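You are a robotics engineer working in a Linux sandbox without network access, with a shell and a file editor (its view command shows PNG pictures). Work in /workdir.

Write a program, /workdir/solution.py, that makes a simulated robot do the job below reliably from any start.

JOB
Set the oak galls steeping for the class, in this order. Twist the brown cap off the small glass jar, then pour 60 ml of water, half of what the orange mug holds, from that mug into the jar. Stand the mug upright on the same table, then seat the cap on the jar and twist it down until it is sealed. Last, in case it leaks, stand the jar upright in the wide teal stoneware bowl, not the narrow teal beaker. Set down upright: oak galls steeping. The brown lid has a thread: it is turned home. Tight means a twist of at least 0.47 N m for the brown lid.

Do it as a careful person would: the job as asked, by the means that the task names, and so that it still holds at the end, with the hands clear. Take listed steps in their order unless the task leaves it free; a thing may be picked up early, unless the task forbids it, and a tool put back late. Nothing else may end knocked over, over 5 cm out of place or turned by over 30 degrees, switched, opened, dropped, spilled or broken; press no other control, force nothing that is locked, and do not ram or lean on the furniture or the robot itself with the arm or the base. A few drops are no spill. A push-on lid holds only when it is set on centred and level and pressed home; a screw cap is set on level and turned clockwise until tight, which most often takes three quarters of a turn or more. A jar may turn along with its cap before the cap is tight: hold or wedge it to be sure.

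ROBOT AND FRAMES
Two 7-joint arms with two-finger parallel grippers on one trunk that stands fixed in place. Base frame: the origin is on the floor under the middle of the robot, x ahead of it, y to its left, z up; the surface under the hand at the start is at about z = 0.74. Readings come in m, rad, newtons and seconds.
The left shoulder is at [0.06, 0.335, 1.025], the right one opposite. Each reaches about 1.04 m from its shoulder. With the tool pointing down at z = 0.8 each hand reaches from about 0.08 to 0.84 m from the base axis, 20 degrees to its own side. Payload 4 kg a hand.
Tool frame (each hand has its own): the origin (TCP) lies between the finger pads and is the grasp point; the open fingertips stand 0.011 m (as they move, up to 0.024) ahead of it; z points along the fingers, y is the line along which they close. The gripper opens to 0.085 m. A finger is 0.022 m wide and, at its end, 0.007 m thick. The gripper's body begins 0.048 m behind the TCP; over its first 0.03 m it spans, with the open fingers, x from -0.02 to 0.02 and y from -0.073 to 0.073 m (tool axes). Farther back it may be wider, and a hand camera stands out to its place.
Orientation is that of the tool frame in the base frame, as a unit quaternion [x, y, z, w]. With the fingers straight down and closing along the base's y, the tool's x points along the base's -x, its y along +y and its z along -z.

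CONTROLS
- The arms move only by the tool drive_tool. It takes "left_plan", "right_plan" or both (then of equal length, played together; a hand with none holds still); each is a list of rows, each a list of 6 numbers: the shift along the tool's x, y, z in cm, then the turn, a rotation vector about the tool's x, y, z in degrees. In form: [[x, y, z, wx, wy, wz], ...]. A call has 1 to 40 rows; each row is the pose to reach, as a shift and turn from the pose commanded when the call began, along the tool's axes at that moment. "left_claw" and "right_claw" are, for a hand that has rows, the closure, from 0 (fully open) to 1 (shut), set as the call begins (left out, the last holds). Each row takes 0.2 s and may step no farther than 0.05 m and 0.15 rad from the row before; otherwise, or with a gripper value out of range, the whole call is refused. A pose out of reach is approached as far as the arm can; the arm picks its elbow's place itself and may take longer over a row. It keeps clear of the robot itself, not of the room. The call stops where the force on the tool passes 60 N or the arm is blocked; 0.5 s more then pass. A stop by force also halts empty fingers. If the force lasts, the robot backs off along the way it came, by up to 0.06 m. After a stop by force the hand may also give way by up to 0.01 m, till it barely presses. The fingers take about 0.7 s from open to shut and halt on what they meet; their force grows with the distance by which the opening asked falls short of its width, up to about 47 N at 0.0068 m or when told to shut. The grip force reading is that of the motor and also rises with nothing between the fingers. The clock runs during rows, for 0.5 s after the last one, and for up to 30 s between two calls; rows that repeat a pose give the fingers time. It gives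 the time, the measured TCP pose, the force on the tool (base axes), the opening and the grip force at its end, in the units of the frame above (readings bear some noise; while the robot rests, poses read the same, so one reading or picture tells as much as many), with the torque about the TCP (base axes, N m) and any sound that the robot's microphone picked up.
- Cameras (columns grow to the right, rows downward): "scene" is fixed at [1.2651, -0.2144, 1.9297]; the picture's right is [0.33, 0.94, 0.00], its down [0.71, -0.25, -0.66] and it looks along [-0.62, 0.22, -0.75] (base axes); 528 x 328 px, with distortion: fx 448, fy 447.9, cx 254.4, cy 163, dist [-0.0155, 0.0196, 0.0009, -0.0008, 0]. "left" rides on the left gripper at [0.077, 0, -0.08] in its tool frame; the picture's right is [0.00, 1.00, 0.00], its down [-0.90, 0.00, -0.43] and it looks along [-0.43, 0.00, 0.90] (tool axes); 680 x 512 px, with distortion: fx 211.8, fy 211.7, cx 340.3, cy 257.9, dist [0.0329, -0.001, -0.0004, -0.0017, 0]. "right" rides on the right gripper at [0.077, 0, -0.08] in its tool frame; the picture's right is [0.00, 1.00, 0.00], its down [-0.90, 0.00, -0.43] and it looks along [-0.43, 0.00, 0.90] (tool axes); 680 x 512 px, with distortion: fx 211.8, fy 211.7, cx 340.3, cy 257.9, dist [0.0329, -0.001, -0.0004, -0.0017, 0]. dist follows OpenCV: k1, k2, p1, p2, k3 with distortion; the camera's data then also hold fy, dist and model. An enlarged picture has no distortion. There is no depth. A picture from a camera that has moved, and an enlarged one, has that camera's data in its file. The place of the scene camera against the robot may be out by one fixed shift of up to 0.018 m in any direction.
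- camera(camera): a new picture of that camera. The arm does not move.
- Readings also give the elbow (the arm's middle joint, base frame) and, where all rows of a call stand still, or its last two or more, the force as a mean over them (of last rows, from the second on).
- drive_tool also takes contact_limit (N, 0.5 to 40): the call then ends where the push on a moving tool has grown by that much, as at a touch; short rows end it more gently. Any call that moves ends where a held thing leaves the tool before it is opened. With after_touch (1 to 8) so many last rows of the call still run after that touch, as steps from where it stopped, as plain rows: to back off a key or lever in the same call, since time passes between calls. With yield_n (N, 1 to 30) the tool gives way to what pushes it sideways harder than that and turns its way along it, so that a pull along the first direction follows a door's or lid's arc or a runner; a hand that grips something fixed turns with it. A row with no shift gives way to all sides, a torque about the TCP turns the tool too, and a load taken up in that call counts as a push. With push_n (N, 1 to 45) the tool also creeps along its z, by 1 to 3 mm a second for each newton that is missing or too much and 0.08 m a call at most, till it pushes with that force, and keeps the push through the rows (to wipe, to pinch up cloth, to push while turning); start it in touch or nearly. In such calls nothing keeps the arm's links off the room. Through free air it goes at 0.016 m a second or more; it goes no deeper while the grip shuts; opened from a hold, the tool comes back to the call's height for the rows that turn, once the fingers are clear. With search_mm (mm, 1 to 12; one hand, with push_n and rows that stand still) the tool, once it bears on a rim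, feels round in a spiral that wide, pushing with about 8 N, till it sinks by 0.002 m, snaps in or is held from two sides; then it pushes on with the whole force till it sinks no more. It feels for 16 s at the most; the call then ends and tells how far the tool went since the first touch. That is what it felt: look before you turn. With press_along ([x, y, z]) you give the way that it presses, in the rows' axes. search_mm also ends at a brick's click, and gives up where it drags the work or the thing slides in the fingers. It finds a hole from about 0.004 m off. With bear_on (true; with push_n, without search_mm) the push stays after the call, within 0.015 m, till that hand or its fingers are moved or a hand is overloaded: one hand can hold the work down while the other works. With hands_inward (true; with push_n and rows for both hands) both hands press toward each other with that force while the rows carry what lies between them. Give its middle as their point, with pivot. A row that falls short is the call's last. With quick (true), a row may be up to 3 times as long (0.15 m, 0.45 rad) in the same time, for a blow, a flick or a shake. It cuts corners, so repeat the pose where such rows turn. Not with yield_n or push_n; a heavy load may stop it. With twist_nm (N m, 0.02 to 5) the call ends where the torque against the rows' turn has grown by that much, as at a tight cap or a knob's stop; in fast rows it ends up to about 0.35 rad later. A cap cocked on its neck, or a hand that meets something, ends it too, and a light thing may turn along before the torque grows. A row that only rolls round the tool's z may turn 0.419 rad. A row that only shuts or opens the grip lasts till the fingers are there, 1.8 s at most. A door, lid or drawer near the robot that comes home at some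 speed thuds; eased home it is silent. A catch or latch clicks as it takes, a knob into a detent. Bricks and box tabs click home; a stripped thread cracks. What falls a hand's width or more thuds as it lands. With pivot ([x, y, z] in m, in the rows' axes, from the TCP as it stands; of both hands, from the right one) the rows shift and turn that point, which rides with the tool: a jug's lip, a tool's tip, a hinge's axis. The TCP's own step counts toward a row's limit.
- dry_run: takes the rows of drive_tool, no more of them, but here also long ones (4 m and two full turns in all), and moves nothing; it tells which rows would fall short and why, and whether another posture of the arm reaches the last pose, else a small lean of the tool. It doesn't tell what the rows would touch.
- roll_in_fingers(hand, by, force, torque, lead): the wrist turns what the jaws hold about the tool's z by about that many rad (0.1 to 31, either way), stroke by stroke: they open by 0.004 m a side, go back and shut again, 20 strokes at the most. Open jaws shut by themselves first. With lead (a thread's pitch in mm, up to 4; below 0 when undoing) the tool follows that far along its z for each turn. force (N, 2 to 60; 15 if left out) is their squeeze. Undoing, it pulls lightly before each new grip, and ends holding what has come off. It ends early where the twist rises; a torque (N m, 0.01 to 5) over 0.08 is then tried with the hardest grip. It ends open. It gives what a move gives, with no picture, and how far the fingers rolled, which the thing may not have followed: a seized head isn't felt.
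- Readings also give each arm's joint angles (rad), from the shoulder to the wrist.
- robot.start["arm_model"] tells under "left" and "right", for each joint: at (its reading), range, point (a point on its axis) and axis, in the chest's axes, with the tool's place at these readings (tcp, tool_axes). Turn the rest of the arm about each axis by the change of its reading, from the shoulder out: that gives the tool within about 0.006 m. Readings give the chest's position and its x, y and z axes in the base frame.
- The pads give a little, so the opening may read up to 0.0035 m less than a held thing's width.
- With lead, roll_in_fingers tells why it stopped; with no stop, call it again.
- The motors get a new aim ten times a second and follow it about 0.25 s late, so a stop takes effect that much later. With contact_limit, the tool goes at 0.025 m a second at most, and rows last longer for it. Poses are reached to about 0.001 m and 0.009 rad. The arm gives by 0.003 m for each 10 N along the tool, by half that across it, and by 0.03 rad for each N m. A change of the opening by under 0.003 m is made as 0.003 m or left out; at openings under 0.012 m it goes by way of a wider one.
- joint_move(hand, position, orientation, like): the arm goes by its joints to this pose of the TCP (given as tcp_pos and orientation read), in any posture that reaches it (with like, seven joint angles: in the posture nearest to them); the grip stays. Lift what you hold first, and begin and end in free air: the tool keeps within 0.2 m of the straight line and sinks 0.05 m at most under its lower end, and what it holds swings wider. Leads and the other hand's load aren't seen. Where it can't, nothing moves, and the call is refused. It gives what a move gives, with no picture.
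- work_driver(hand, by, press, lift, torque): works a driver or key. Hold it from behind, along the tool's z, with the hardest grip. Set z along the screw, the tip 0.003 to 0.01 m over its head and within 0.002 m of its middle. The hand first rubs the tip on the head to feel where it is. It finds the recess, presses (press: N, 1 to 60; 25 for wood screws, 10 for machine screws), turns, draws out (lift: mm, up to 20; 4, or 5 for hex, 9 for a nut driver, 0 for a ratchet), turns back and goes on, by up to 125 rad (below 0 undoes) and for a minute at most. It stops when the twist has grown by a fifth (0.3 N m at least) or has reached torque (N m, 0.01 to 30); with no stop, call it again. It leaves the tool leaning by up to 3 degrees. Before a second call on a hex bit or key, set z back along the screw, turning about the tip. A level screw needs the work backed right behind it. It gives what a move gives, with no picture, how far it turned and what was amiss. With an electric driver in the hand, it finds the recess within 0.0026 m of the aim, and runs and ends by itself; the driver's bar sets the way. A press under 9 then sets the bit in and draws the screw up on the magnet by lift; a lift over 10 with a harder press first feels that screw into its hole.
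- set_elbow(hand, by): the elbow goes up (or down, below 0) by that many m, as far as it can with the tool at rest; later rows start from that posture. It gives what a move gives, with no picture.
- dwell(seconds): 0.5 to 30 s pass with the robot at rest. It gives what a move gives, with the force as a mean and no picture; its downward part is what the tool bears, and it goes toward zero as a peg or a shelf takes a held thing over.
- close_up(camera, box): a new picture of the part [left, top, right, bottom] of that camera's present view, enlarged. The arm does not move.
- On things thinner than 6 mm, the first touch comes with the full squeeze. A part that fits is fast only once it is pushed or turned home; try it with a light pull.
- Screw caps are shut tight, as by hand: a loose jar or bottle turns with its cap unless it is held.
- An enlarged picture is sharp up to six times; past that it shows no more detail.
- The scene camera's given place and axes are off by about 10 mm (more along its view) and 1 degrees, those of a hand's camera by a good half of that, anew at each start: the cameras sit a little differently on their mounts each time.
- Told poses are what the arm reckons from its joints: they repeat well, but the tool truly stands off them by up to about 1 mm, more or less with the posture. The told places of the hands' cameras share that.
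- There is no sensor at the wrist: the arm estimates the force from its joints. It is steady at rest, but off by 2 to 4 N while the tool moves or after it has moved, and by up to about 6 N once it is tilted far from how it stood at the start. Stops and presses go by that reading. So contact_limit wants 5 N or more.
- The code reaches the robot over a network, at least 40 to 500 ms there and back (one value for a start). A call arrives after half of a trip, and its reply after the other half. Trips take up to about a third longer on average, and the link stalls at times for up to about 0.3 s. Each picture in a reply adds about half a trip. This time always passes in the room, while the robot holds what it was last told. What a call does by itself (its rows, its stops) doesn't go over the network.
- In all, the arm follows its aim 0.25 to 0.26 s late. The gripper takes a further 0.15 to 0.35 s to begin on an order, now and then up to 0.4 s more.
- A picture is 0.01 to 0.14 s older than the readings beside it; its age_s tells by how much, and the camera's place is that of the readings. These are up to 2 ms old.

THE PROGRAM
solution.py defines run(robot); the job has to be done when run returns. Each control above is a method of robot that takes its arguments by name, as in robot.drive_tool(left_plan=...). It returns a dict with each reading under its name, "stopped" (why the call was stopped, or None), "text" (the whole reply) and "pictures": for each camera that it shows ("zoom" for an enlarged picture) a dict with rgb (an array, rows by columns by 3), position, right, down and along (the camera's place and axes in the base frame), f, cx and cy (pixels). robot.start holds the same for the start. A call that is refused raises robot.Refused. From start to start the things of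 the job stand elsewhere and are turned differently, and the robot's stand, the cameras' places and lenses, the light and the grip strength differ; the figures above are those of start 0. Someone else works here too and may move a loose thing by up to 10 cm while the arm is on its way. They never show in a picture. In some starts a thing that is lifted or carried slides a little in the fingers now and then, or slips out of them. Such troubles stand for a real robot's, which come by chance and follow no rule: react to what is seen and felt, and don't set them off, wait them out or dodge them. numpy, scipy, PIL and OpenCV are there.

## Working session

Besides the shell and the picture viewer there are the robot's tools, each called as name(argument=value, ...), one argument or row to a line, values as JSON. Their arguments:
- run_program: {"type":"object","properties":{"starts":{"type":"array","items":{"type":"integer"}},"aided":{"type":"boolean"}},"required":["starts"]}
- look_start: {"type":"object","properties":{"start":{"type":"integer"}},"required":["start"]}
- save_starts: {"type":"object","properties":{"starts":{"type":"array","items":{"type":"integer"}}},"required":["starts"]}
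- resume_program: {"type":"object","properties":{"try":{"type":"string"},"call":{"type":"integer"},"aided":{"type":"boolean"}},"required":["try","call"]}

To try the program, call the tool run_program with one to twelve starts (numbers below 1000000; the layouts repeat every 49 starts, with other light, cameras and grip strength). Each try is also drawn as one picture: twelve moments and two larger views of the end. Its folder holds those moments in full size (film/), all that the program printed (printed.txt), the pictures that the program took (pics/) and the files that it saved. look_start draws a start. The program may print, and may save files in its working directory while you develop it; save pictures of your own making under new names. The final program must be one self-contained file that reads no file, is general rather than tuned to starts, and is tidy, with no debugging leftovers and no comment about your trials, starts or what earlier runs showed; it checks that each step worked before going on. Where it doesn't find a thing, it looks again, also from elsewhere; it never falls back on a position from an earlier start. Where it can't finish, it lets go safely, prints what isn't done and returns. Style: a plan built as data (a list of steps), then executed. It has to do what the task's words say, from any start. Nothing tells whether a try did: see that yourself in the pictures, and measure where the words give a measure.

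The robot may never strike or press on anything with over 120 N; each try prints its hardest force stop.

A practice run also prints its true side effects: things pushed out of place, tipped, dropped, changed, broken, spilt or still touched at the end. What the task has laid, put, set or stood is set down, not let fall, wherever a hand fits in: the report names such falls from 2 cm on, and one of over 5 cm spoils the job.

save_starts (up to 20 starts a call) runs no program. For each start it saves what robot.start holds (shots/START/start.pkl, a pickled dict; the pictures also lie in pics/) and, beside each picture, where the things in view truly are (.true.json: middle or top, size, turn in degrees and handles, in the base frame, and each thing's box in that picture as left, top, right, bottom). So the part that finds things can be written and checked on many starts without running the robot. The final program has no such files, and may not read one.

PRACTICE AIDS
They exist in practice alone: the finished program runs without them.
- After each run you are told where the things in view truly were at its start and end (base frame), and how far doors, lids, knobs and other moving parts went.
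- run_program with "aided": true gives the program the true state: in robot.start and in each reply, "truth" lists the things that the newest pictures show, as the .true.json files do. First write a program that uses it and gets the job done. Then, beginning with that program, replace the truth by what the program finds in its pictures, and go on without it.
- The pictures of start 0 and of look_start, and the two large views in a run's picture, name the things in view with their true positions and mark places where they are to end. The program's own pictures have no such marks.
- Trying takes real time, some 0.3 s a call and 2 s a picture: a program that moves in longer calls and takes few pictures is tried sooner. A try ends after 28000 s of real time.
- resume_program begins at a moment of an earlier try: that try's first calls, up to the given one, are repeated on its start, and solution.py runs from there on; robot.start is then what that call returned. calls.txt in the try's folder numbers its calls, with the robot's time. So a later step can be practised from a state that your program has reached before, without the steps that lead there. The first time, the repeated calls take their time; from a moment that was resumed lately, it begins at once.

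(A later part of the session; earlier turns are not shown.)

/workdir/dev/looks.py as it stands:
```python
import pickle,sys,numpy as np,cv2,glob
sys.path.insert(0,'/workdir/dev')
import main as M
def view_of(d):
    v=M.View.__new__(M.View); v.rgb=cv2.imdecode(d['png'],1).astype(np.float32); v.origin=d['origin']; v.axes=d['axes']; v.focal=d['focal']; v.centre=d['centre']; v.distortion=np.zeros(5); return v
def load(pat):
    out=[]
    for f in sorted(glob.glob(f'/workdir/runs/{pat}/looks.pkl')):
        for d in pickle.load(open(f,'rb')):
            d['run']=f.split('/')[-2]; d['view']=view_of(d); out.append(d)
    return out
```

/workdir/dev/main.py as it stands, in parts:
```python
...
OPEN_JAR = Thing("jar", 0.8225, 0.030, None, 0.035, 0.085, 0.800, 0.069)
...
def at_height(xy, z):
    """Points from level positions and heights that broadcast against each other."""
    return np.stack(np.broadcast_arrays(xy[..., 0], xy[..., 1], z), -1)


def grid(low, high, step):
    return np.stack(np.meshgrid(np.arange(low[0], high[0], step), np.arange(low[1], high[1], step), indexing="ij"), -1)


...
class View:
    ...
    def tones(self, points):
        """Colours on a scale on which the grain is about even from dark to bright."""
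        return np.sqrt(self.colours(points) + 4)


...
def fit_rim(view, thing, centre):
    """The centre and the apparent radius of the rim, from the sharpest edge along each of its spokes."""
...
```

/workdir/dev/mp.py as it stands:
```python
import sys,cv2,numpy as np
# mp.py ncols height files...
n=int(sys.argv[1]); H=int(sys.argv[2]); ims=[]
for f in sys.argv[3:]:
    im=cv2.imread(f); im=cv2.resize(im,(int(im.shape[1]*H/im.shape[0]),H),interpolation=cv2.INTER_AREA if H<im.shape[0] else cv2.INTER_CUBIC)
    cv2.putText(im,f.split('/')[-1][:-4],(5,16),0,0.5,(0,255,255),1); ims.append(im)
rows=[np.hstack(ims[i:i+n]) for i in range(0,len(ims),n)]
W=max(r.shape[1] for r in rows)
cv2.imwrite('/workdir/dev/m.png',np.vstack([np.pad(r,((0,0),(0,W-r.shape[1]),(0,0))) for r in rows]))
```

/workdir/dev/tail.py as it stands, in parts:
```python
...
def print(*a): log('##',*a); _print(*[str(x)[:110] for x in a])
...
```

View /workdir/dev/m.png

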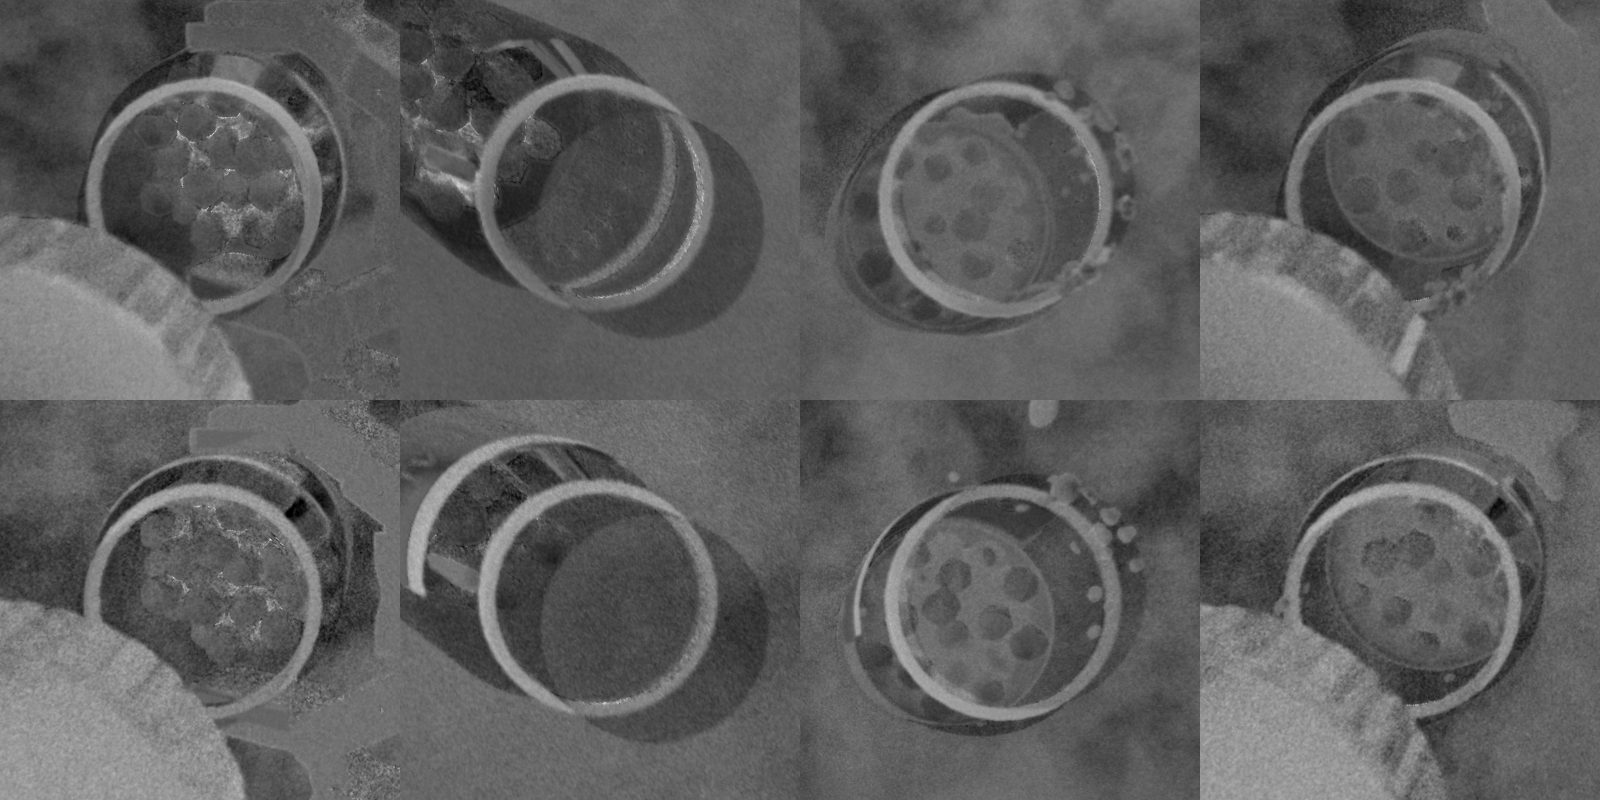

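```bash
cd /workdir/dev; cat > t4.py <<'EOF'
from looks import *
from numpy.linalg import norm
L=[d for d in load('029_*') if d['thing'][0]=='jar' and d['thing'][1]<0.83]
T=M.OPEN_JAR._replace(rim_z=0.8235,rim_radius=0.0297,edge=(-1,2,-1))
def ev_signed(view,thing,places,step,eps):
    colours=view.colours(M.at_height(places,thing.rim_z))
    seen=cv2.erode(np.uint8(colours.max(-1)>0),np.ones((9,9)))
    gx,gy=np.gradient(cv2.GaussianBlur(np.sqrt(colours+4),(0,0),0.8)@np.array(thing.edge,float),axis=(0,1))
    w=seen/np.sqrt(gx*gx+gy*gy+eps)
    size=int(thing.rim_radius/step)+5
    x,y=np.mgrid[-size:size+1,-size:size+1]
    ring=np.exp(-0.5*((np.hypot(x,y)-thing.rim_radius/step)/0.9)**2); ring/=ring.sum(); a=np.arctan2(y,x)
    return cv2.filter2D(gx*w,-1,ring*np.cos(a))+cv2.filter2D(gy*w,-1,ring*np.sin(a))
def ev_ridge(view,thing,places,step,eps):
    t=view.tones(M.at_height(places,thing.rim_z))
    p=cv2.GaussianBlur(t@np.float32([1,-2,1]),(0,0),0.0007/step)
    k=int(0.003/step)*2+1+2
    r=np.clip(cv2.morphologyEx(p,cv2.MORPH_TOPHAT,cv2.getStructuringElement(cv2.MORPH_ELLIPSE,(k,k)))/eps,0,1)
    size=int(thing.rim_radius/step)+5
    x,y=np.mgrid[-size:size+1,-size:size+1]
    ring=np.exp(-0.5*((np.hypot(x,y)-0.028/step)/0.9)**2); ring/=ring.sum()
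    return cv2.filter2D(r,-1,ring)
for name,f,eps in [('signed',ev_signed,0.01),('signed',ev_signed,0.003),('ridge',ev_ridge,0.5),('ridge',ev_ridge,0.8)]:
    res=[]
    for d in L:
        P=M.grid(d['near']-0.15,d['near']+0.15,0.001)
        e=f(d['view'],T,P,0.001,eps); b=np.unravel_index(e.argmax(),e.shape); top=e[b]
        e[norm(P-d['truth'],axis=-1)<0.006]=0; nx=e.max()
        e[norm(P-d['truth'],axis=-1)<0.02]=0
        c,r=M.fit_rim(d['view'],T,P[b])
        res.append([top,nx,e.max(),*(1000*(P[b]-d['truth'])),*(1000*(c-d['truth'])),1000*r])
    res=np.array(res); np.set_printoptions(precision=2,suppress=True,linewidth=200)
    print(name,eps); print(' min',res.min(0)); print(' mean',res.mean(0)); print(' max',res.max(0))
for d,r in zip(L,res): print(d['run'],d['n'],np.round(d['origin']-np.r_[d['truth'],0.82],2),r)
EOF
python t4.py
```

```text
signed 0.01
 min [ 0.47  0.2   0.19 -2.52 -1.9  -2.45 -1.84 28.77]
 mean [ 0.63  0.25  0.25 -0.44  0.32 -0.24  0.25 29.62]
 max [ 0.86  0.31  0.31  0.85  1.4   1.16  1.16 29.84]
signed 0.003
 min [ 0.49  0.24  0.24 -2.52 -1.9  -2.45 -1.84 28.77]
 mean [ 0.66  0.31  0.31 -0.46  0.36 -0.24  0.25 29.62]
 max [ 0.89  0.38  0.38  0.85  1.4   1.16  1.16 29.84]
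ridge 0.5
 min [ 0.61  0.33  0.22 -2.07 -1.52 -2.45 -1.84 28.77]
 mean [ 0.8   0.41  0.29 -0.16  0.25 -0.24  0.25 29.62]
 max [ 0.97  0.5   0.47  1.24  1.06  1.18  1.16 29.84]
ridge 0.8
 min [ 0.52  0.25  0.16 -2.52 -1.52 -2.45 -1.84 28.77]
 mean [ 0.72  0.32  0.21 -0.16  0.27 -0.24  0.24 29.62]
 max [ 0.93  0.42  0.42  1.24  1.06  1.18  1.16 29.84]
029_start0 89 [-0.05  0.04  0.22] [ 0.69  0.31  0.2   0.72  0.4   0.42  0.62 29.72]
029_start0 98 [-0.05  0.04  0.21] [ 0.77  0.31  0.2  -0.28  0.4   0.09  0.67 29.67]
029_start0 100 [-0.06  0.05  0.21] [ 0.65  0.35  0.21  0.62  0.8   0.31  0.54 29.71]
029_start0 102 [-0.05  0.04  0.22] [ 0.79  0.32  0.2   0.45  0.42  0.25  0.37 29.64]
029_start0 104 [-0.06  0.05  0.21] [ 0.67  0.35  0.21  0.74  0.52  0.19  0.66 29.65]
029_start0 106 [-0.05  0.04  0.22] [ 0.78  0.32  0.2   0.34  0.51  0.59  0.39 29.73]
029_start0 108 [-0.06  0.05  0.21] [ 0.68  0.35  0.22  0.3   0.54  0.41  0.39 29.71]
029_start0 110 [-0.05  0.04  0.22] [ 0.78  0.32  0.21  0.64  0.21  0.27  0.38 29.71]
029_start0 112 [-0.06  0.05  0.21] [ 0.67  0.36  0.22  0.31  0.55  0.26  0.49 29.67]
029_start0 114 [-0.05  0.04  0.21] [ 0.78  0.32  0.2   0.54  0.28  0.44  0.27 29.73]
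029_start0 116 [-0.06  0.05  0.21] [ 0.63  0.34  0.21  1.07  0.19  0.38  0.68 29.64]
029_start0 118 [-0.05  0.04  0.21] [ 0.78  0.32  0.2   0.85  0.37  0.45  0.32 29.7 ]
029_start0 120 [-0.06  0.05  0.21] [ 0.67  0.35  0.22  0.36  0.43  0.01  0.62 29.69]
029_start0 122 [-0.05  0.04  0.21] [ 0.78  0.32  0.21  1.22  0.46  0.68  0.59 29.72]
029_start0 131 [-0.11 -0.2   0.24] [ 0.9   0.41  0.41 -0.53  0.06 -0.42 -0.25 29.84]
029_start0 136 [-0.06  0.05  0.21] [ 0.69  0.35  0.21  0.47  1.06  0.21  0.67 29.77]
029_start0 145 [-0.11 -0.2   0.24] [ 0.9   0.4   0.4  -0.41 -0.61 -0.48 -0.51 29.81]
029_start0 151 [-0.11 -0.2   0.24] [ 0.93  0.42  0.42 -0.41 -0.61 -0.39 -0.6  29.77]
029_start0 166 [-0.05  0.04  0.21] [ 0.73  0.3   0.21  0.59  0.39  0.27  0.47 29.7 ]
029_start0 168 [-0.06  0.05  0.21] [ 0.65  0.35  0.22 -0.11  1.04 -0.05  0.7  29.66]
029_start0 171 [ 0.03 -0.05  0.16] [ 0.88  0.32  0.2   0.77  0.76  0.4   0.79 29.62]
029_start0 173 [ 0.03 -0.07  0.16] [ 0.9   0.33  0.22  0.85  0.56  0.67  0.71 29.75]
029_start0 182 [-0.06  0.04  0.21] [ 0.72  0.3   0.19  0.    1.    0.05  0.48 29.71]
029_start0 184 [-0.07  0.05  0.21] [ 0.61  0.33  0.21  0.14  0.76 -0.35  0.57 29.62]
029_start0 190 [-0.06  0.05  0.21] [ 0.65  0.34  0.2  -0.31  0.27 -0.04  0.07 29.73]
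029_start0 196 [-0.06  0.05  0.21] [ 0.67  0.36  0.2  -0.31  0.27 -0.25  0.24 29.66]
029_start0 199 [ 0.02 -0.06  0.16] [ 0.88  0.32  0.21 -0.23 -0.12  0.23  0.16 29.66]
029_start0 201 [ 0.02 -0.07  0.16] [ 0.89  0.3   0.21 -0.24  0.6   0.18  0.31 29.69]
029_start0 210 [-0.05  0.04  0.22] [ 0.74  0.28  0.19  0.   -1.   -0.22 -0.59 29.68]
029_start0 212 [-0.06  0.05  0.21] [ 0.63  0.31  0.2  -0.64 -0.29 -0.28 -0.18 29.64]
029_start0 215 [ 0.02 -0.05  0.16] [ 0.87  0.3   0.22 -0.19  0.09  0.13 -0.22 29.63]
029_start0 217 [ 0.03 -0.07  0.16] [ 0.9   0.32  0.2  -0.02  0.14 -0.08 -0.28 29.71]
029_start0 226 [-0.05  0.04  0.21] [ 0.74  0.29  0.2   1.    0.    0.79  0.33 29.7 ]
029_start0 228 [-0.06  0.05  0.21] [ 0.63  0.32  0.2   0.53  0.    0.84  0.29 29.78]
029_start0 230 [-0.07  0.06  0.21] [ 0.56  0.29  0.21  1.03  0.69  0.76  0.35 29.67]
029_start0 232 [-0.06  0.05  0.21] [ 0.64  0.33  0.2   1.24  0.39  1.18  0.03 29.81]
029_start14 80 [-0.06  0.04  0.22] [ 0.68  0.28  0.22 -0.7   0.67 -1.01  0.85 29.58]
029_start14 89 [-0.06  0.04  0.22] [ 0.64  0.27  0.22 -0.7   0.67 -1.16  0.63 29.51]
029_start14 98 [-0.12 -0.2   0.24] [ 0.82  0.4   0.22 -2.07 -1.52 -1.77 -0.94 29.56]
029_start14 103 [-0.07  0.05  0.22] [ 0.61  0.28  0.22 -1.07  0.48 -1.01  0.51 29.63]
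029_start14 112 [-0.12 -0.21  0.24] [ 0.8   0.36  0.21 -2.52 -1.3  -1.81 -0.62 29.65]
029_start14 118 [-0.12 -0.21  0.24] [ 0.8   0.35  0.23 -1.52 -1.3  -2.45 -1.84 28.77]
029_start14 133 [-0.06  0.04  0.22] [ 0.58  0.27  0.18 -0.52  0.7  -1.22  0.81 29.29]
029_start14 135 [-0.07  0.05  0.22] [ 0.54  0.29  0.23 -0.57  0.89 -0.92  0.63 29.59]
029_start14 141 [-0.07  0.05  0.22] [ 0.57  0.26  0.2  -1.43  0.59 -1.33  0.69 29.53]
029_start14 147 [-0.07  0.05  0.22] [ 0.57  0.26  0.21 -1.43  0.59 -0.78  0.59 29.81]
029_start14 149 [-0.08  0.05  0.22] [ 0.52  0.25  0.23 -1.35  0.16 -0.89  0.48 29.7 ]
029_start14 155 [-0.07  0.05  0.22] [ 0.56  0.25  0.21 -1.04  0.96 -1.11  0.75 29.53]
029_start14 161 [-0.07  0.05  0.22] [ 0.56  0.26  0.2  -1.04  0.96 -0.92  0.58 29.62]
029_start14 164 [ 0.03 -0.06  0.17] [ 0.76  0.3   0.16 -0.35 -0.88 -0.22 -1.08 29.43]
029_start14 166 [ 0.03 -0.08  0.17] [ 0.78  0.33  0.17 -0.6  -0.9  -0.5  -1.27 29.44]
029_start14 175 [-0.06  0.04  0.22] [ 0.72  0.27  0.18 -1.    1.   -0.8   0.94 29.44]
029_start14 177 [-0.07  0.05  0.22] [ 0.57  0.28  0.19 -1.26  0.95 -1.26  1.09 29.38]
029_start14 180 [ 0.03 -0.06  0.17] [ 0.76  0.29  0.18 -0.02 -0.18 -0.26 -0.58 29.42]
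029_start14 182 [ 0.05 -0.08  0.17] [ 0.8   0.32  0.17  0.35 -0.6   0.03 -0.93 29.44]
029_start14 191 [-0.06  0.04  0.22] [ 0.8   0.3   0.18 -1.    1.   -0.97  0.97 29.51]
029_start14 193 [-0.07  0.05  0.22] [ 0.69  0.28  0.19 -0.57  0.99 -1.06  1.16 29.45]
```

```bash
cd /workdir/dev; cat > t5.py <<'EOF'
from looks import *
L={(d['run'],d['n']):d for d in load('029_*')}
keys=[('029_start14',n) for n in (80,133,147,161,175,191)]
ims=[cv2.resize(np.uint8(L[k]['view'].rgb)[...,::-1],(600,450)) for k in keys]
cv2.imwrite('m.png',np.vstack([np.hstack(ims[:3]),np.hstack(ims[3:])]))
EOF
python t5.py; cat ../runs/029_start14/printed.txt | tail -5; tail -5 ../runs/029_start14/calls.txt
```

```text
Setback in 'seat the cap and twist it tight': the jar is no longer where it was
Setback in 'seat the cap and twist it tight': the jar is not at its station
Setback in 'seat the cap and twist it tight': the jar is not at its station
Setback in 'seat the cap and twist it tight': the jar is not at its station
Not done: seat the cap and twist it tight; stand the jar in the bowl; take the hands clear.
189 482.6 s drive_tool
190 487.9 s drive_tool
191 488.2 s close_up
192 489.3 s drive_tool
193 489.6 s close_up
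```

View /workdir/dev/m.png

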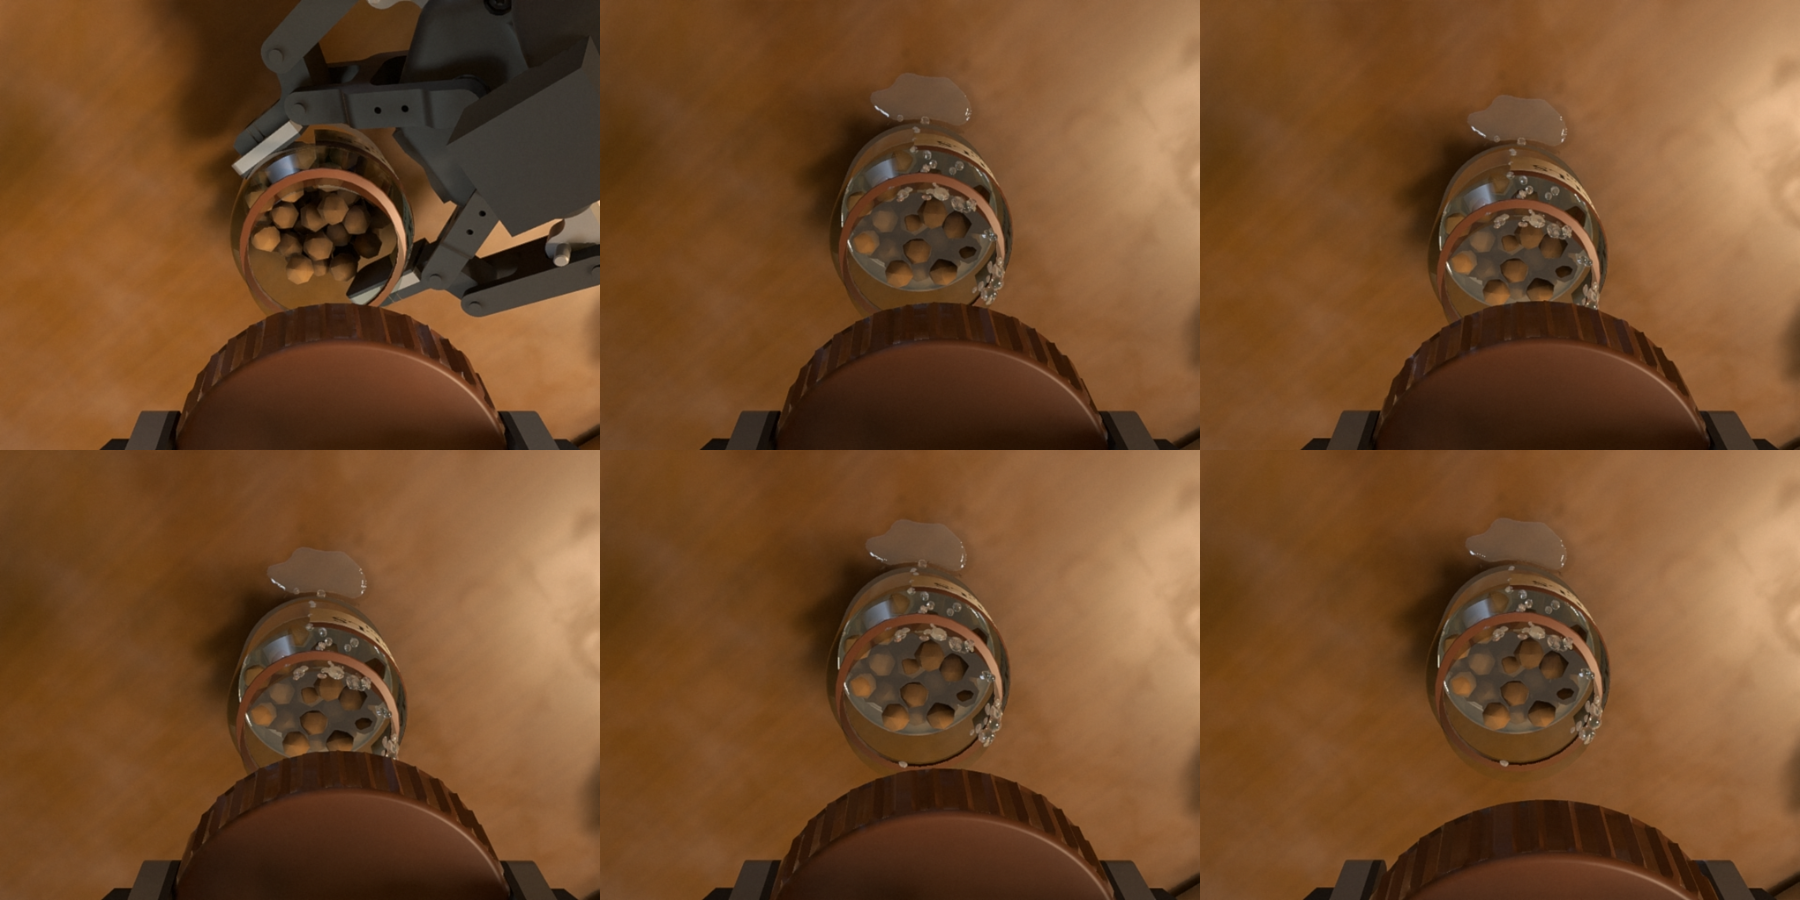

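```bash
cd /workdir; sed -n 288,312p dev/main.py; ls dev; ls runs | tr '\n' ' '; cat dev/data.py
```

```text
        depths = MUG.rim_z - MUG_FLOOR_Z - (MUG_BORE - x) * np.tan(np.radians(tilt))
        return 1e6 * strips @ np.maximum(depths, 0) - volume

    return brentq(surplus, 0, 89)


def pouring_pose(grip, mug, jar, tilt):
    """The pose that tilts the gripped mug with its lip over the jar's mouth, as low as the hand clears the jar."""
    forward = heading(grip[3] - 90)
    lip_in_hand = turn_of(grip).inv().apply(at_height(mug + MUG.rim_radius * forward, MUG.rim_z) - grip[:3])
    lip = at_height(jar - 0.006 * forward,
                    JAR_MOUTH_Z + np.interp(tilt, [0, 30, 45, 60, 74], [0.115, 0.095, 0.062, 0.037, 0.030]))
    stance = np.r_[lip, grip[3:5], tilt]
    stance[:3] -= turn_of(stance).apply(lip_in_hand)
    return stance


# ---------------------------------------------------------------- Moving

class Arm:
    """One arm with its gripper and camera. `pose` is the pose last commanded."""

    def __init__(self, robot, name, readings):
        self.robot, self.name, self.readings = robot, name, readings
        self.side = 1 if name == "left" else -1
c1.py
cal.pkl
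cam.py
data.py
e1.py
e10.py
e11.py
e12.py
e13.py
e14.py
e15.py
e16.py
e17.py
e18.py
e19.py
e2.py
e3.py
e4.py
e5.py
e6.py
e7.py
e8.py
e9.py
g1.py
k2.py
k3.py
k4.py
kin.py
lib0.py
log.txt
looks.py
lst.py
m.png
m1.png
main.py
mont.py
mp.py
r1.py
t1.py
t10.py
t11.py
t2.py
t3.py
t4.py
t5.py
t6.py
t7.py
t8.py
t9.py
tail.py
v1.py
v2.py
v3.py
v4.py
004_start0 005_start0 006_start0 007_start10 007_start13 007_start14 007_start15 007_start18 007_start19 007_start2 007_start21 007_start25 007_start28 007_start6 007_start9 008_start10 008_start28 008_start6 009_start2 010_start2 011_start2 012_start2 013_start0 013_start10 013_start13 013_start14 013_start15 013_start18 013_start19 013_start2 013_start21 013_start28 013_start6 013_start9 014_start2 015_start10 016_start2 017_start14 018_start14 019_start14 020_start14 021_start14 022_start14 023_start14 024_start14 025_start14 026_start14 027_start0 028_start1 028_start11 028_start12 028_start17 028_start21 028_start31 028_start33 028_start38 028_start42 028_start44 028_start45 028_start48 029_start0 029_start14 import pickle,cv2,glob,numpy as np
def load(f):
    D=pickle.load(open(f,'rb'))
    for d in D: d['pic']['rgb']=cv2.imdecode(d['pic']['rgb'],1)
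    return D
def tru(d):
    T=d['truth']; a=np.radians(T['mug']['yaw'])
    return dict(jar=np.array(T['oak gall jar']['centre'][:2]),bowl=np.array(T['stoneware bowl']['centre'][:2]),mug=np.array(T['mug']['centre'][:2])-0.019*np.array([np.cos(a),np.sin(a)]),handle=T['mug']['yaw'])
```

```bash
cd /workdir/dev; cat lst.py; python lst.py 2>&1 | head -70; cat > t6.py <<'EOF'
import data,glob,numpy as np,cv2,main as M
from numpy.linalg import norm
f=sorted(glob.glob('/workdir/runs/028_*/data.pkl'))[0]
D=data.load(f)
for d in D: print({k:(v if k not in('pic','truth') else '') for k,v in d.items()})
EOF
python t6.py | cut -c1-150 | head -30
```

```text
import json,glob,pickle
for s in range(60):
    T={}
    for f in glob.glob(f'shots/{s}/pics/*.true.json'):
        for t in json.load(open(f))['things']: T[t['name']]=t
    st=pickle.load(open(f'shots/{s}/start.pkl','rb'))
    o=[]
    for n in sorted(T):
        t=T[n]
        if n=='brown lid': continue
        o.append(f"{n[:5]} {t.get('centre',t.get('top'))} {t['yaw']:.0f}"+(f" {t['size']}" if s<3 or 'table' in n else ''))
    print(s,' | '.join(o))
names={}
for s in range(60):
    for f in glob.glob(f'shots/{s}/pics/*.true.json'):
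        for t in json.load(open(f))['things']: names.setdefault(t['name'],set()).add(tuple(t['size']))
print(names)
Traceback (most recent call last):
  File "/workdir/dev/lst.py", line 6, in <module>
    st=pickle.load(open(f'shots/{s}/start.pkl','rb'))
                   ~~~~^^^^^^^^^^^^^^^^^^^^^^^^^^^^^
FileNotFoundError: [Errno 2] No such file or directory: 'shots/0/start.pkl'
{'tag': 'start', 'hand': 'left', 'pic': '', 'tool': (array([0.3652, 0.0904, 1.1564]), array([[-1.,  0.,  0.],
       [ 0.,  1.,  0.],
       [ 0.,  0., -1.]])), 'truth': ''}
{'tag': 'start', 'hand': 'right', 'pic': '', 'tool': (array([ 0.4184, -0.191 ,  1.0772]), array([[-1.      ,  0.      ,  0.      ],
       [ 0.      ,  0.999998,  0.002   ],
       [ 0.      ,  0.002   , -0.999998]])), 'truth': ''}
{'tag': 'survey', 'hand': 'left', 'pic': '', 'tool': (array([0.4401, 0.2701, 1.0399]), array([[-0.94014352, -0.34075982, -0.00359343],
       [-0.34075182,  0.94014952, -0.00266158],
       [ 0.00428532, -0.0012778 , -0.99999   ]])), 'truth': ''}
{'tag': 'survey', 'hand': 'left', 'pic': '', 'tool': (array([0.4195, 0.1195, 0.9998]), array([[ 0.16873856, -0.98401224,  0.05698427],
       [-0.92434168, -0.17804959, -0.33747712],
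       [ 0.34222765,  0.00427247, -0.93960736]])), 'truth': ''}
{'tag': 'survey', 'hand': 'left', 'pic': '', 'tool': (array([0.4302, 0.1008, 1.0404]), array([[ 0.97004238,  0.1739724 , -0.16956234],
       [ 0.17156218, -0.98474994, -0.02887863],
       [-0.17200058, -0.00107699, -0.98509626]])), 'truth': ''}
{'tag': 'survey', 'hand': 'left', 'pic': '', 'tool': (array([0.4198, 0.2704, 1.0003]), array([[-0.17342891,  0.9839179 , -0.04275485],
       [ 0.95023675,  0.17858415,  0.2552603 ],
       [ 0.25879052,  0.00364229, -0.9659266 ]])), 'truth': ''}
{'tag': 'survey', 'hand': 'right', 'pic': '', 'tool': (array([ 0.4398, -0.2693,  1.0403]), array([[-0.94014352,  0.34075182, -0.00428532],
       [ 0.34075982,  0.94014952, -0.0012778 ],
       [ 0.00359343, -0.00266158, -0.99999   ]])), 'truth': ''}
{'tag': 'survey', 'hand': 'right', 'pic': '', 'tool': (array([ 0.4207, -0.1205,  0.9999]), array([[ 1.66582415e-01,  9.84155369e-01,  6.07330889e-02],
       [ 9.25160594e-01, -1.77308011e-01,  3.35618450e-01],
       [ 3.41069163e-01,  2.79728663e-04, -9.40038163e-01]])), 'truth': ''}
{'tag': 'survey', 'hand': 'right', 'pic': '', 'tool': (array([ 0.43  , -0.0998,  1.0398]), array([[ 0.96901089, -0.17554626, -0.17378551],
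       [-0.17378551, -0.98445542,  0.02541875],
       [-0.17554626,  0.00557036, -0.98445542]])), 'truth': ''}
{'tag': 'survey', 'hand': 'right', 'pic': '', 'tool': (array([ 0.4199, -0.2705,  1.0005]), array([[-1.68815254e-01, -9.84621536e-01, -4.49648899e-02],
       [-9.51035810e-01,  1.74700752e-01, -2.54971637e-01],
       [ 2.58905965e-01, -2.79881051e-04, -9.65902491e-01]])), 'truth': ''}
```

```bash
cd /workdir; python dev/lst.py 2>&1 | head -51 | cut -c1-210; python dev/lst.py | tail -1
```

```text
0 far c [0.85, 0.225, 0.74] 180 [1.1, 1.23] | mug [0.402, 0.128, 0.787] 113 [0.116, 0.078, 0.095] | oak g [0.309, -0.022, 0.789] -60 [0.07, 0.07, 0.098] | stone [0.525, -0.185, 0.786] -90 [0.14, 0.133, 0.091]
1 mug [0.494, 0.066, 0.787] 138 [0.116, 0.078, 0.095] | oak g [0.649, -0.166, 0.789] -14 [0.07, 0.07, 0.098] | stone [0.419, -0.152, 0.786] 94 [0.14, 0.133, 0.091]
2 mug [0.381, 0.256, 0.787] -63 [0.116, 0.078, 0.095] | oak g [0.389, -0.165, 0.789] 134 [0.07, 0.07, 0.098] | stone [0.468, -0.372, 0.786] -127 [0.14, 0.133, 0.091] | yarn  [0.66, 0.192, 0.78] -120 [0.133, 0.0
3 mug [0.334, 0.161, 0.787] -111 | oak g [0.258, -0.151, 0.789] 86 | stone [0.577, -0.302, 0.786] 84 | yarn  [0.61, 0.242, 0.78] -120
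4 far c [0.8, 0.225, 0.74] -180 [1.1, 1.23] | mug [0.4, 0.259, 0.787] 116 | oak g [0.285, -0.022, 0.789] -89 | stone [0.659, -0.219, 0.786] -72 | yarn  [0.541, 0.592, 0.78] 160
5 far c [0.8, 0.225, 0.74] -180 [1.1, 1.23] | mug [0.376, 0.201, 0.787] -61 | oak g [0.499, -0.196, 0.789] -141 | stone [0.74, -0.266, 0.786] 81 | yarn  [0.61, 0.243, 0.78] -120
6 mug [0.353, 0.228, 0.787] -167 | oak g [0.372, -0.067, 0.789] -70 | stone [0.383, -0.254, 0.786] 12
7 mug [0.282, 0.048, 0.787] -1 | oak g [0.335, -0.104, 0.789] 57 | stone [0.675, -0.201, 0.786] -159
8 far c [0.8, 0.225, 0.74] 180 [1.1, 1.23] | mug [0.336, 0.244, 0.787] -107 | oak g [0.341, 0.1, 0.789] -106 | stone [0.315, -0.315, 0.786] -27 | yarn  [0.73, 0.136, 0.78] 160
9 far c [0.8, 0.175, 0.74] 180 [1.1, 1.23] | mug [0.336, -0.03, 0.787] -71 | oak g [0.44, -0.204, 0.789] -150 | stone [0.528, -0.355, 0.786] 21 | yarn  [0.61, 0.192, 0.78] -120
10 mug [0.36, 0.045, 0.787] -161 | oak g [0.486, -0.125, 0.789] 114 | stone [0.434, -0.27, 0.786] 81
11 far c [0.85, 0.175, 0.74] 180 [1.1, 1.23] | mug [0.556, -0.044, 0.787] 87 | oak g [0.394, -0.106, 0.789] -58 | stone [0.77, -0.408, 0.786] 87 | yarn  [0.66, 0.192, 0.78] -120
12 mug [0.32, -0.009, 0.787] 74 | oak g [0.558, -0.148, 0.789] 93 | stone [0.775, -0.264, 0.786] -56 | yarn  [0.78, 0.136, 0.78] 160
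13 mug [0.353, 0.095, 0.787] -26 | oak g [0.488, -0.078, 0.789] -142 | stone [0.579, -0.353, 0.786] 125 | yarn  [0.275, 0.43, 0.78] -100
14 mug [0.331, 0.215, 0.787] -91 | oak g [0.431, -0.117, 0.789] 166 | stone [0.602, -0.295, 0.786] -117 | yarn  [0.66, 0.192, 0.78] -120
15 mug [0.287, 0.079, 0.787] 180 | oak g [0.471, -0.109, 0.789] 50 | stone [0.445, -0.27, 0.786] 6 | yarn  [0.61, 0.242, 0.78] -120
16 far c [0.8, 0.225, 0.74] 180 [1.1, 1.23] | mug [0.491, 0.069, 0.787] -8 | oak g [0.462, -0.283, 0.789] -136 | stone [0.738, -0.348, 0.786] -135 | yarn  [0.73, 0.136, 0.78] 160
17 far c [0.85, 0.225, 0.74] 180 [1.1, 1.23] | mug [0.448, 0.202, 0.787] -90 | oak g [0.558, 0.094, 0.789] -93 | stone [0.425, -0.191, 0.786] -110 | yarn  [0.66, 0.242, 0.78] -120
18 mug [0.436, 0.123, 0.787] 162 | oak g [0.285, -0.039, 0.789] -65 | stone [0.402, -0.282, 0.786] -17 | yarn  [0.61, 0.292, 0.78] -120
19 mug [0.304, 0.182, 0.787] 154 | oak g [0.451, -0.093, 0.789] 67 | stone [0.705, -0.4, 0.786] -137
20 mug [0.318, -0.065, 0.787] -122 | oak g [0.513, -0.114, 0.789] -176 | stone [0.476, -0.356, 0.786] -91 | yarn  [0.73, 0.136, 0.78] 160
21 mug [0.328, 0.311, 0.787] -81 | oak g [0.487, -0.124, 0.789] -125 | stone [0.337, -0.153, 0.786] 172 | yarn  [0.677, 0.357, 0.78] 160
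22 mug [0.491, 0.276, 0.787] -171 | oak g [0.421, -0.302, 0.789] 122 | stone [0.517, -0.125, 0.786] 115
23 mug [0.459, 0.062, 0.787] 16 | oak g [0.504, -0.08, 0.789] 74 | stone [0.695, -0.202, 0.786] -179 | yarn  [0.61, 0.243, 0.78] -120
24 far c [0.8, 0.175, 0.74] 180 [1.1, 1.23] | mug [0.256, 0.116, 0.787] -82 | oak g [0.446, 0.007, 0.789] 38 | stone [0.543, -0.383, 0.786] -53 | yarn  [0.73, 0.086, 0.78] 160
25 far c [0.8, 0.225, 0.74] 180 [1.1, 1.23] | mug [0.388, 0.07, 0.787] -102 | oak g [0.5, -0.132, 0.789] 119 | stone [0.72, -0.309, 0.786] -139
26 far c [0.8, 0.275, 0.74] 180 [1.1, 1.23] | mug [0.402, 0.018, 0.787] -176 | oak g [0.343, -0.182, 0.789] 107 | stone [0.69, -0.294, 0.786] -127 | yarn  [0.772, 0.08, 0.78] 180
27 far c [0.8, 0.225, 0.74] -180 [1.1, 1.23] | mug [0.348, -0.053, 0.787] -95 | oak g [0.542, -0.246, 0.789] -32 | stone [0.387, -0.295, 0.786] -161 | yarn  [0.61, 0.243, 0.78] -120
28 mug [0.423, 0.325, 0.787] -61 | oak g [0.389, 0.017, 0.789] -146 | stone [0.428, -0.202, 0.786] -178 | yarn  [0.61, 0.242, 0.78] -120
29 mug [0.328, 0.231, 0.787] 87 | oak g [0.511, -0.032, 0.789] -100 | stone [0.393, -0.241, 0.786] 174 | yarn  [0.66, 0.192, 0.78] -120
30 far c [0.8, 0.225, 0.74] -180 [1.1, 1.23] | mug [0.367, 0.217, 0.787] -179 | oak g [0.265, 0.041, 0.789] -91 | stone [0.311, -0.177, 0.786] -177 | yarn  [0.677, 0.357, 0.78] 160
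31 far c [0.85, 0.275, 0.74] 180 [1.1, 1.23] | mug [0.516, -0.029, 0.787] -178 | oak g [0.663, -0.124, 0.789] -66 | stone [0.546, -0.283, 0.786] 160 | yarn  [0.66, 0.292, 0.78] -120
32 mug [0.317, 0.0, 0.787] 34 | oak g [0.339, 0.125, 0.789] -17 | stone [0.691, -0.281, 0.786] 129 | yarn  [0.275, 0.53, 0.78] -100
33 mug [0.262, 0.077, 0.787] 88 | oak g [0.26, -0.089, 0.789] 87 | stone [0.56, -0.288, 0.786] 103
34 mug [0.3, 0.214, 0.787] 169 | oak g [0.332, -0.076, 0.789] -63 | stone [0.66, -0.254, 0.786] -58 | yarn  [0.73, 0.136, 0.78] 160
35 far c [0.8, 0.225, 0.74] 180 [1.1, 1.23] | mug [0.323, 0.149, 0.787] 89 | oak g [0.385, -0.086, 0.789] 140 | stone [0.678, -0.222, 0.786] 72
36 far c [0.8, 0.225, 0.74] 180 [1.1, 1.23] | mug [0.348, 0.096, 0.787] 91 | oak g [0.334, -0.189, 0.789] -131 | stone [0.743, -0.255, 0.786] 94
37 far c [0.8, 0.275, 0.74] -180 [1.1, 1.23] | mug [0.391, 0.265, 0.787] 140 | oak g [0.282, 0.137, 0.789] -72 | stone [0.319, -0.311, 0.786] -11 | yarn  [0.762, 0.291, 0.78] 130
38 mug [0.347, -0.106, 0.787] -103 | oak g [0.571, 0.04, 0.789] 38 | stone [0.548, -0.354, 0.786] -93 | yarn  [0.66, 0.242, 0.78] -120
39 mug [0.335, 0.054, 0.787] -51 | oak g [0.477, -0.152, 0.789] 53 | stone [0.429, -0.318, 0.786] 69 | yarn  [0.66, 0.192, 0.78] -120
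40 mug [0.449, 0.278, 0.787] 29 | oak g [0.374, 0.133, 0.789] -52 | stone [0.381, -0.357, 0.786] 70 | yarn  [0.66, 0.242, 0.78] -120
41 mug [0.336, 0.049, 0.787] 46 | oak g [0.526, -0.06, 0.789] -96 | stone [0.476, -0.25, 0.786] 72
42 mug [0.287, 0.305, 0.787] -127 | oak g [0.483, 0.115, 0.789] -170 | stone [0.49, -0.28, 0.786] -63 | yarn  [0.73, 0.136, 0.78] 160
43 mug [0.435, 0.225, 0.787] 175 | oak g [0.255, -0.171, 0.789] -106 | stone [0.625, -0.38, 0.786] -29
44 mug [0.315, 0.242, 0.787] 69 | oak g [0.332, -0.065, 0.789] -86 | stone [0.34, -0.403, 0.786] 3 | yarn  [0.78, 0.086, 0.78] 160
45 far c [0.8, 0.275, 0.74] 180 [1.1, 1.23] | mug [0.455, 0.264, 0.787] 29 | oak g [0.353, 0.137, 0.789] -159 | stone [0.344, -0.086, 0.786] 76 | yarn  [0.78, 0.484, 0.78] -170
46 far c [0.8, 0.175, 0.74] 180 [1.1, 1.23] | mug [0.332, -0.018, 0.787] -27 | oak g [0.579, -0.238, 0.789] 136 | stone [0.539, -0.386, 0.786] -105 | yarn  [0.677, 0.307, 0.78] 160
47 far c [0.8, 0.175, 0.74] 180 [1.1, 1.23] | mug [0.339, 0.089, 0.787] 79 | oak g [0.535, -0.084, 0.789] 1 | stone [0.34, -0.328, 0.786] -102
48 mug [0.508, 0.353, 0.787] 65 | oak g [0.535, -0.066, 0.789] -60 | stone [0.338, -0.147, 0.786] -129 | yarn  [0.66, 0.292, 0.78] -120
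49 mug [0.402, 0.128, 0.787] 113 | oak g [0.309, -0.022, 0.789] -60 | stone [0.525, -0.185, 0.786] -90 | yarn  [0.66, 0.242, 0.78] -120
50 mug [0.494, 0.066, 0.787] 138 | oak g [0.649, -0.166, 0.789] -14 | stone [0.419, -0.152, 0.786] 94 | yarn  [0.61, 0.293, 0.78] -120
{'oak gall jar': {(0.07, 0.07, 0.098)}, 'mug': {(0.116, 0.078, 0.095)}, 'far class table': {(1.1, 1.23)}, 'stoneware bowl': {(0.14, 0.133, 0.091)}, 'brown lid': {(0.06, 0.059, 0.015)}, 'yarn ball': {(0.133, 0.09, 0.08)}}
```

View /workdir/start0/pics/000_scene.png

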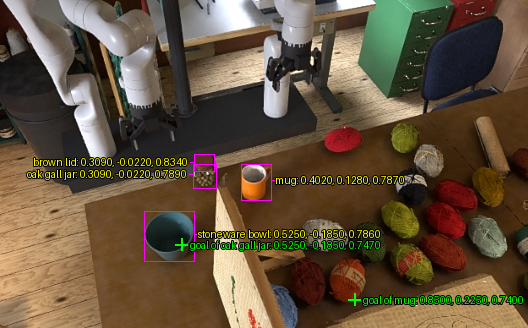

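```bash
cd /workdir; python dev/mp.py 4 300 $(for s in 1 3 5 8 12 16 20 22 27 30 37 43 45 46 47 48; do echo shots/$s/pics/000_scene.png; done)
```

```text
(no output)
```

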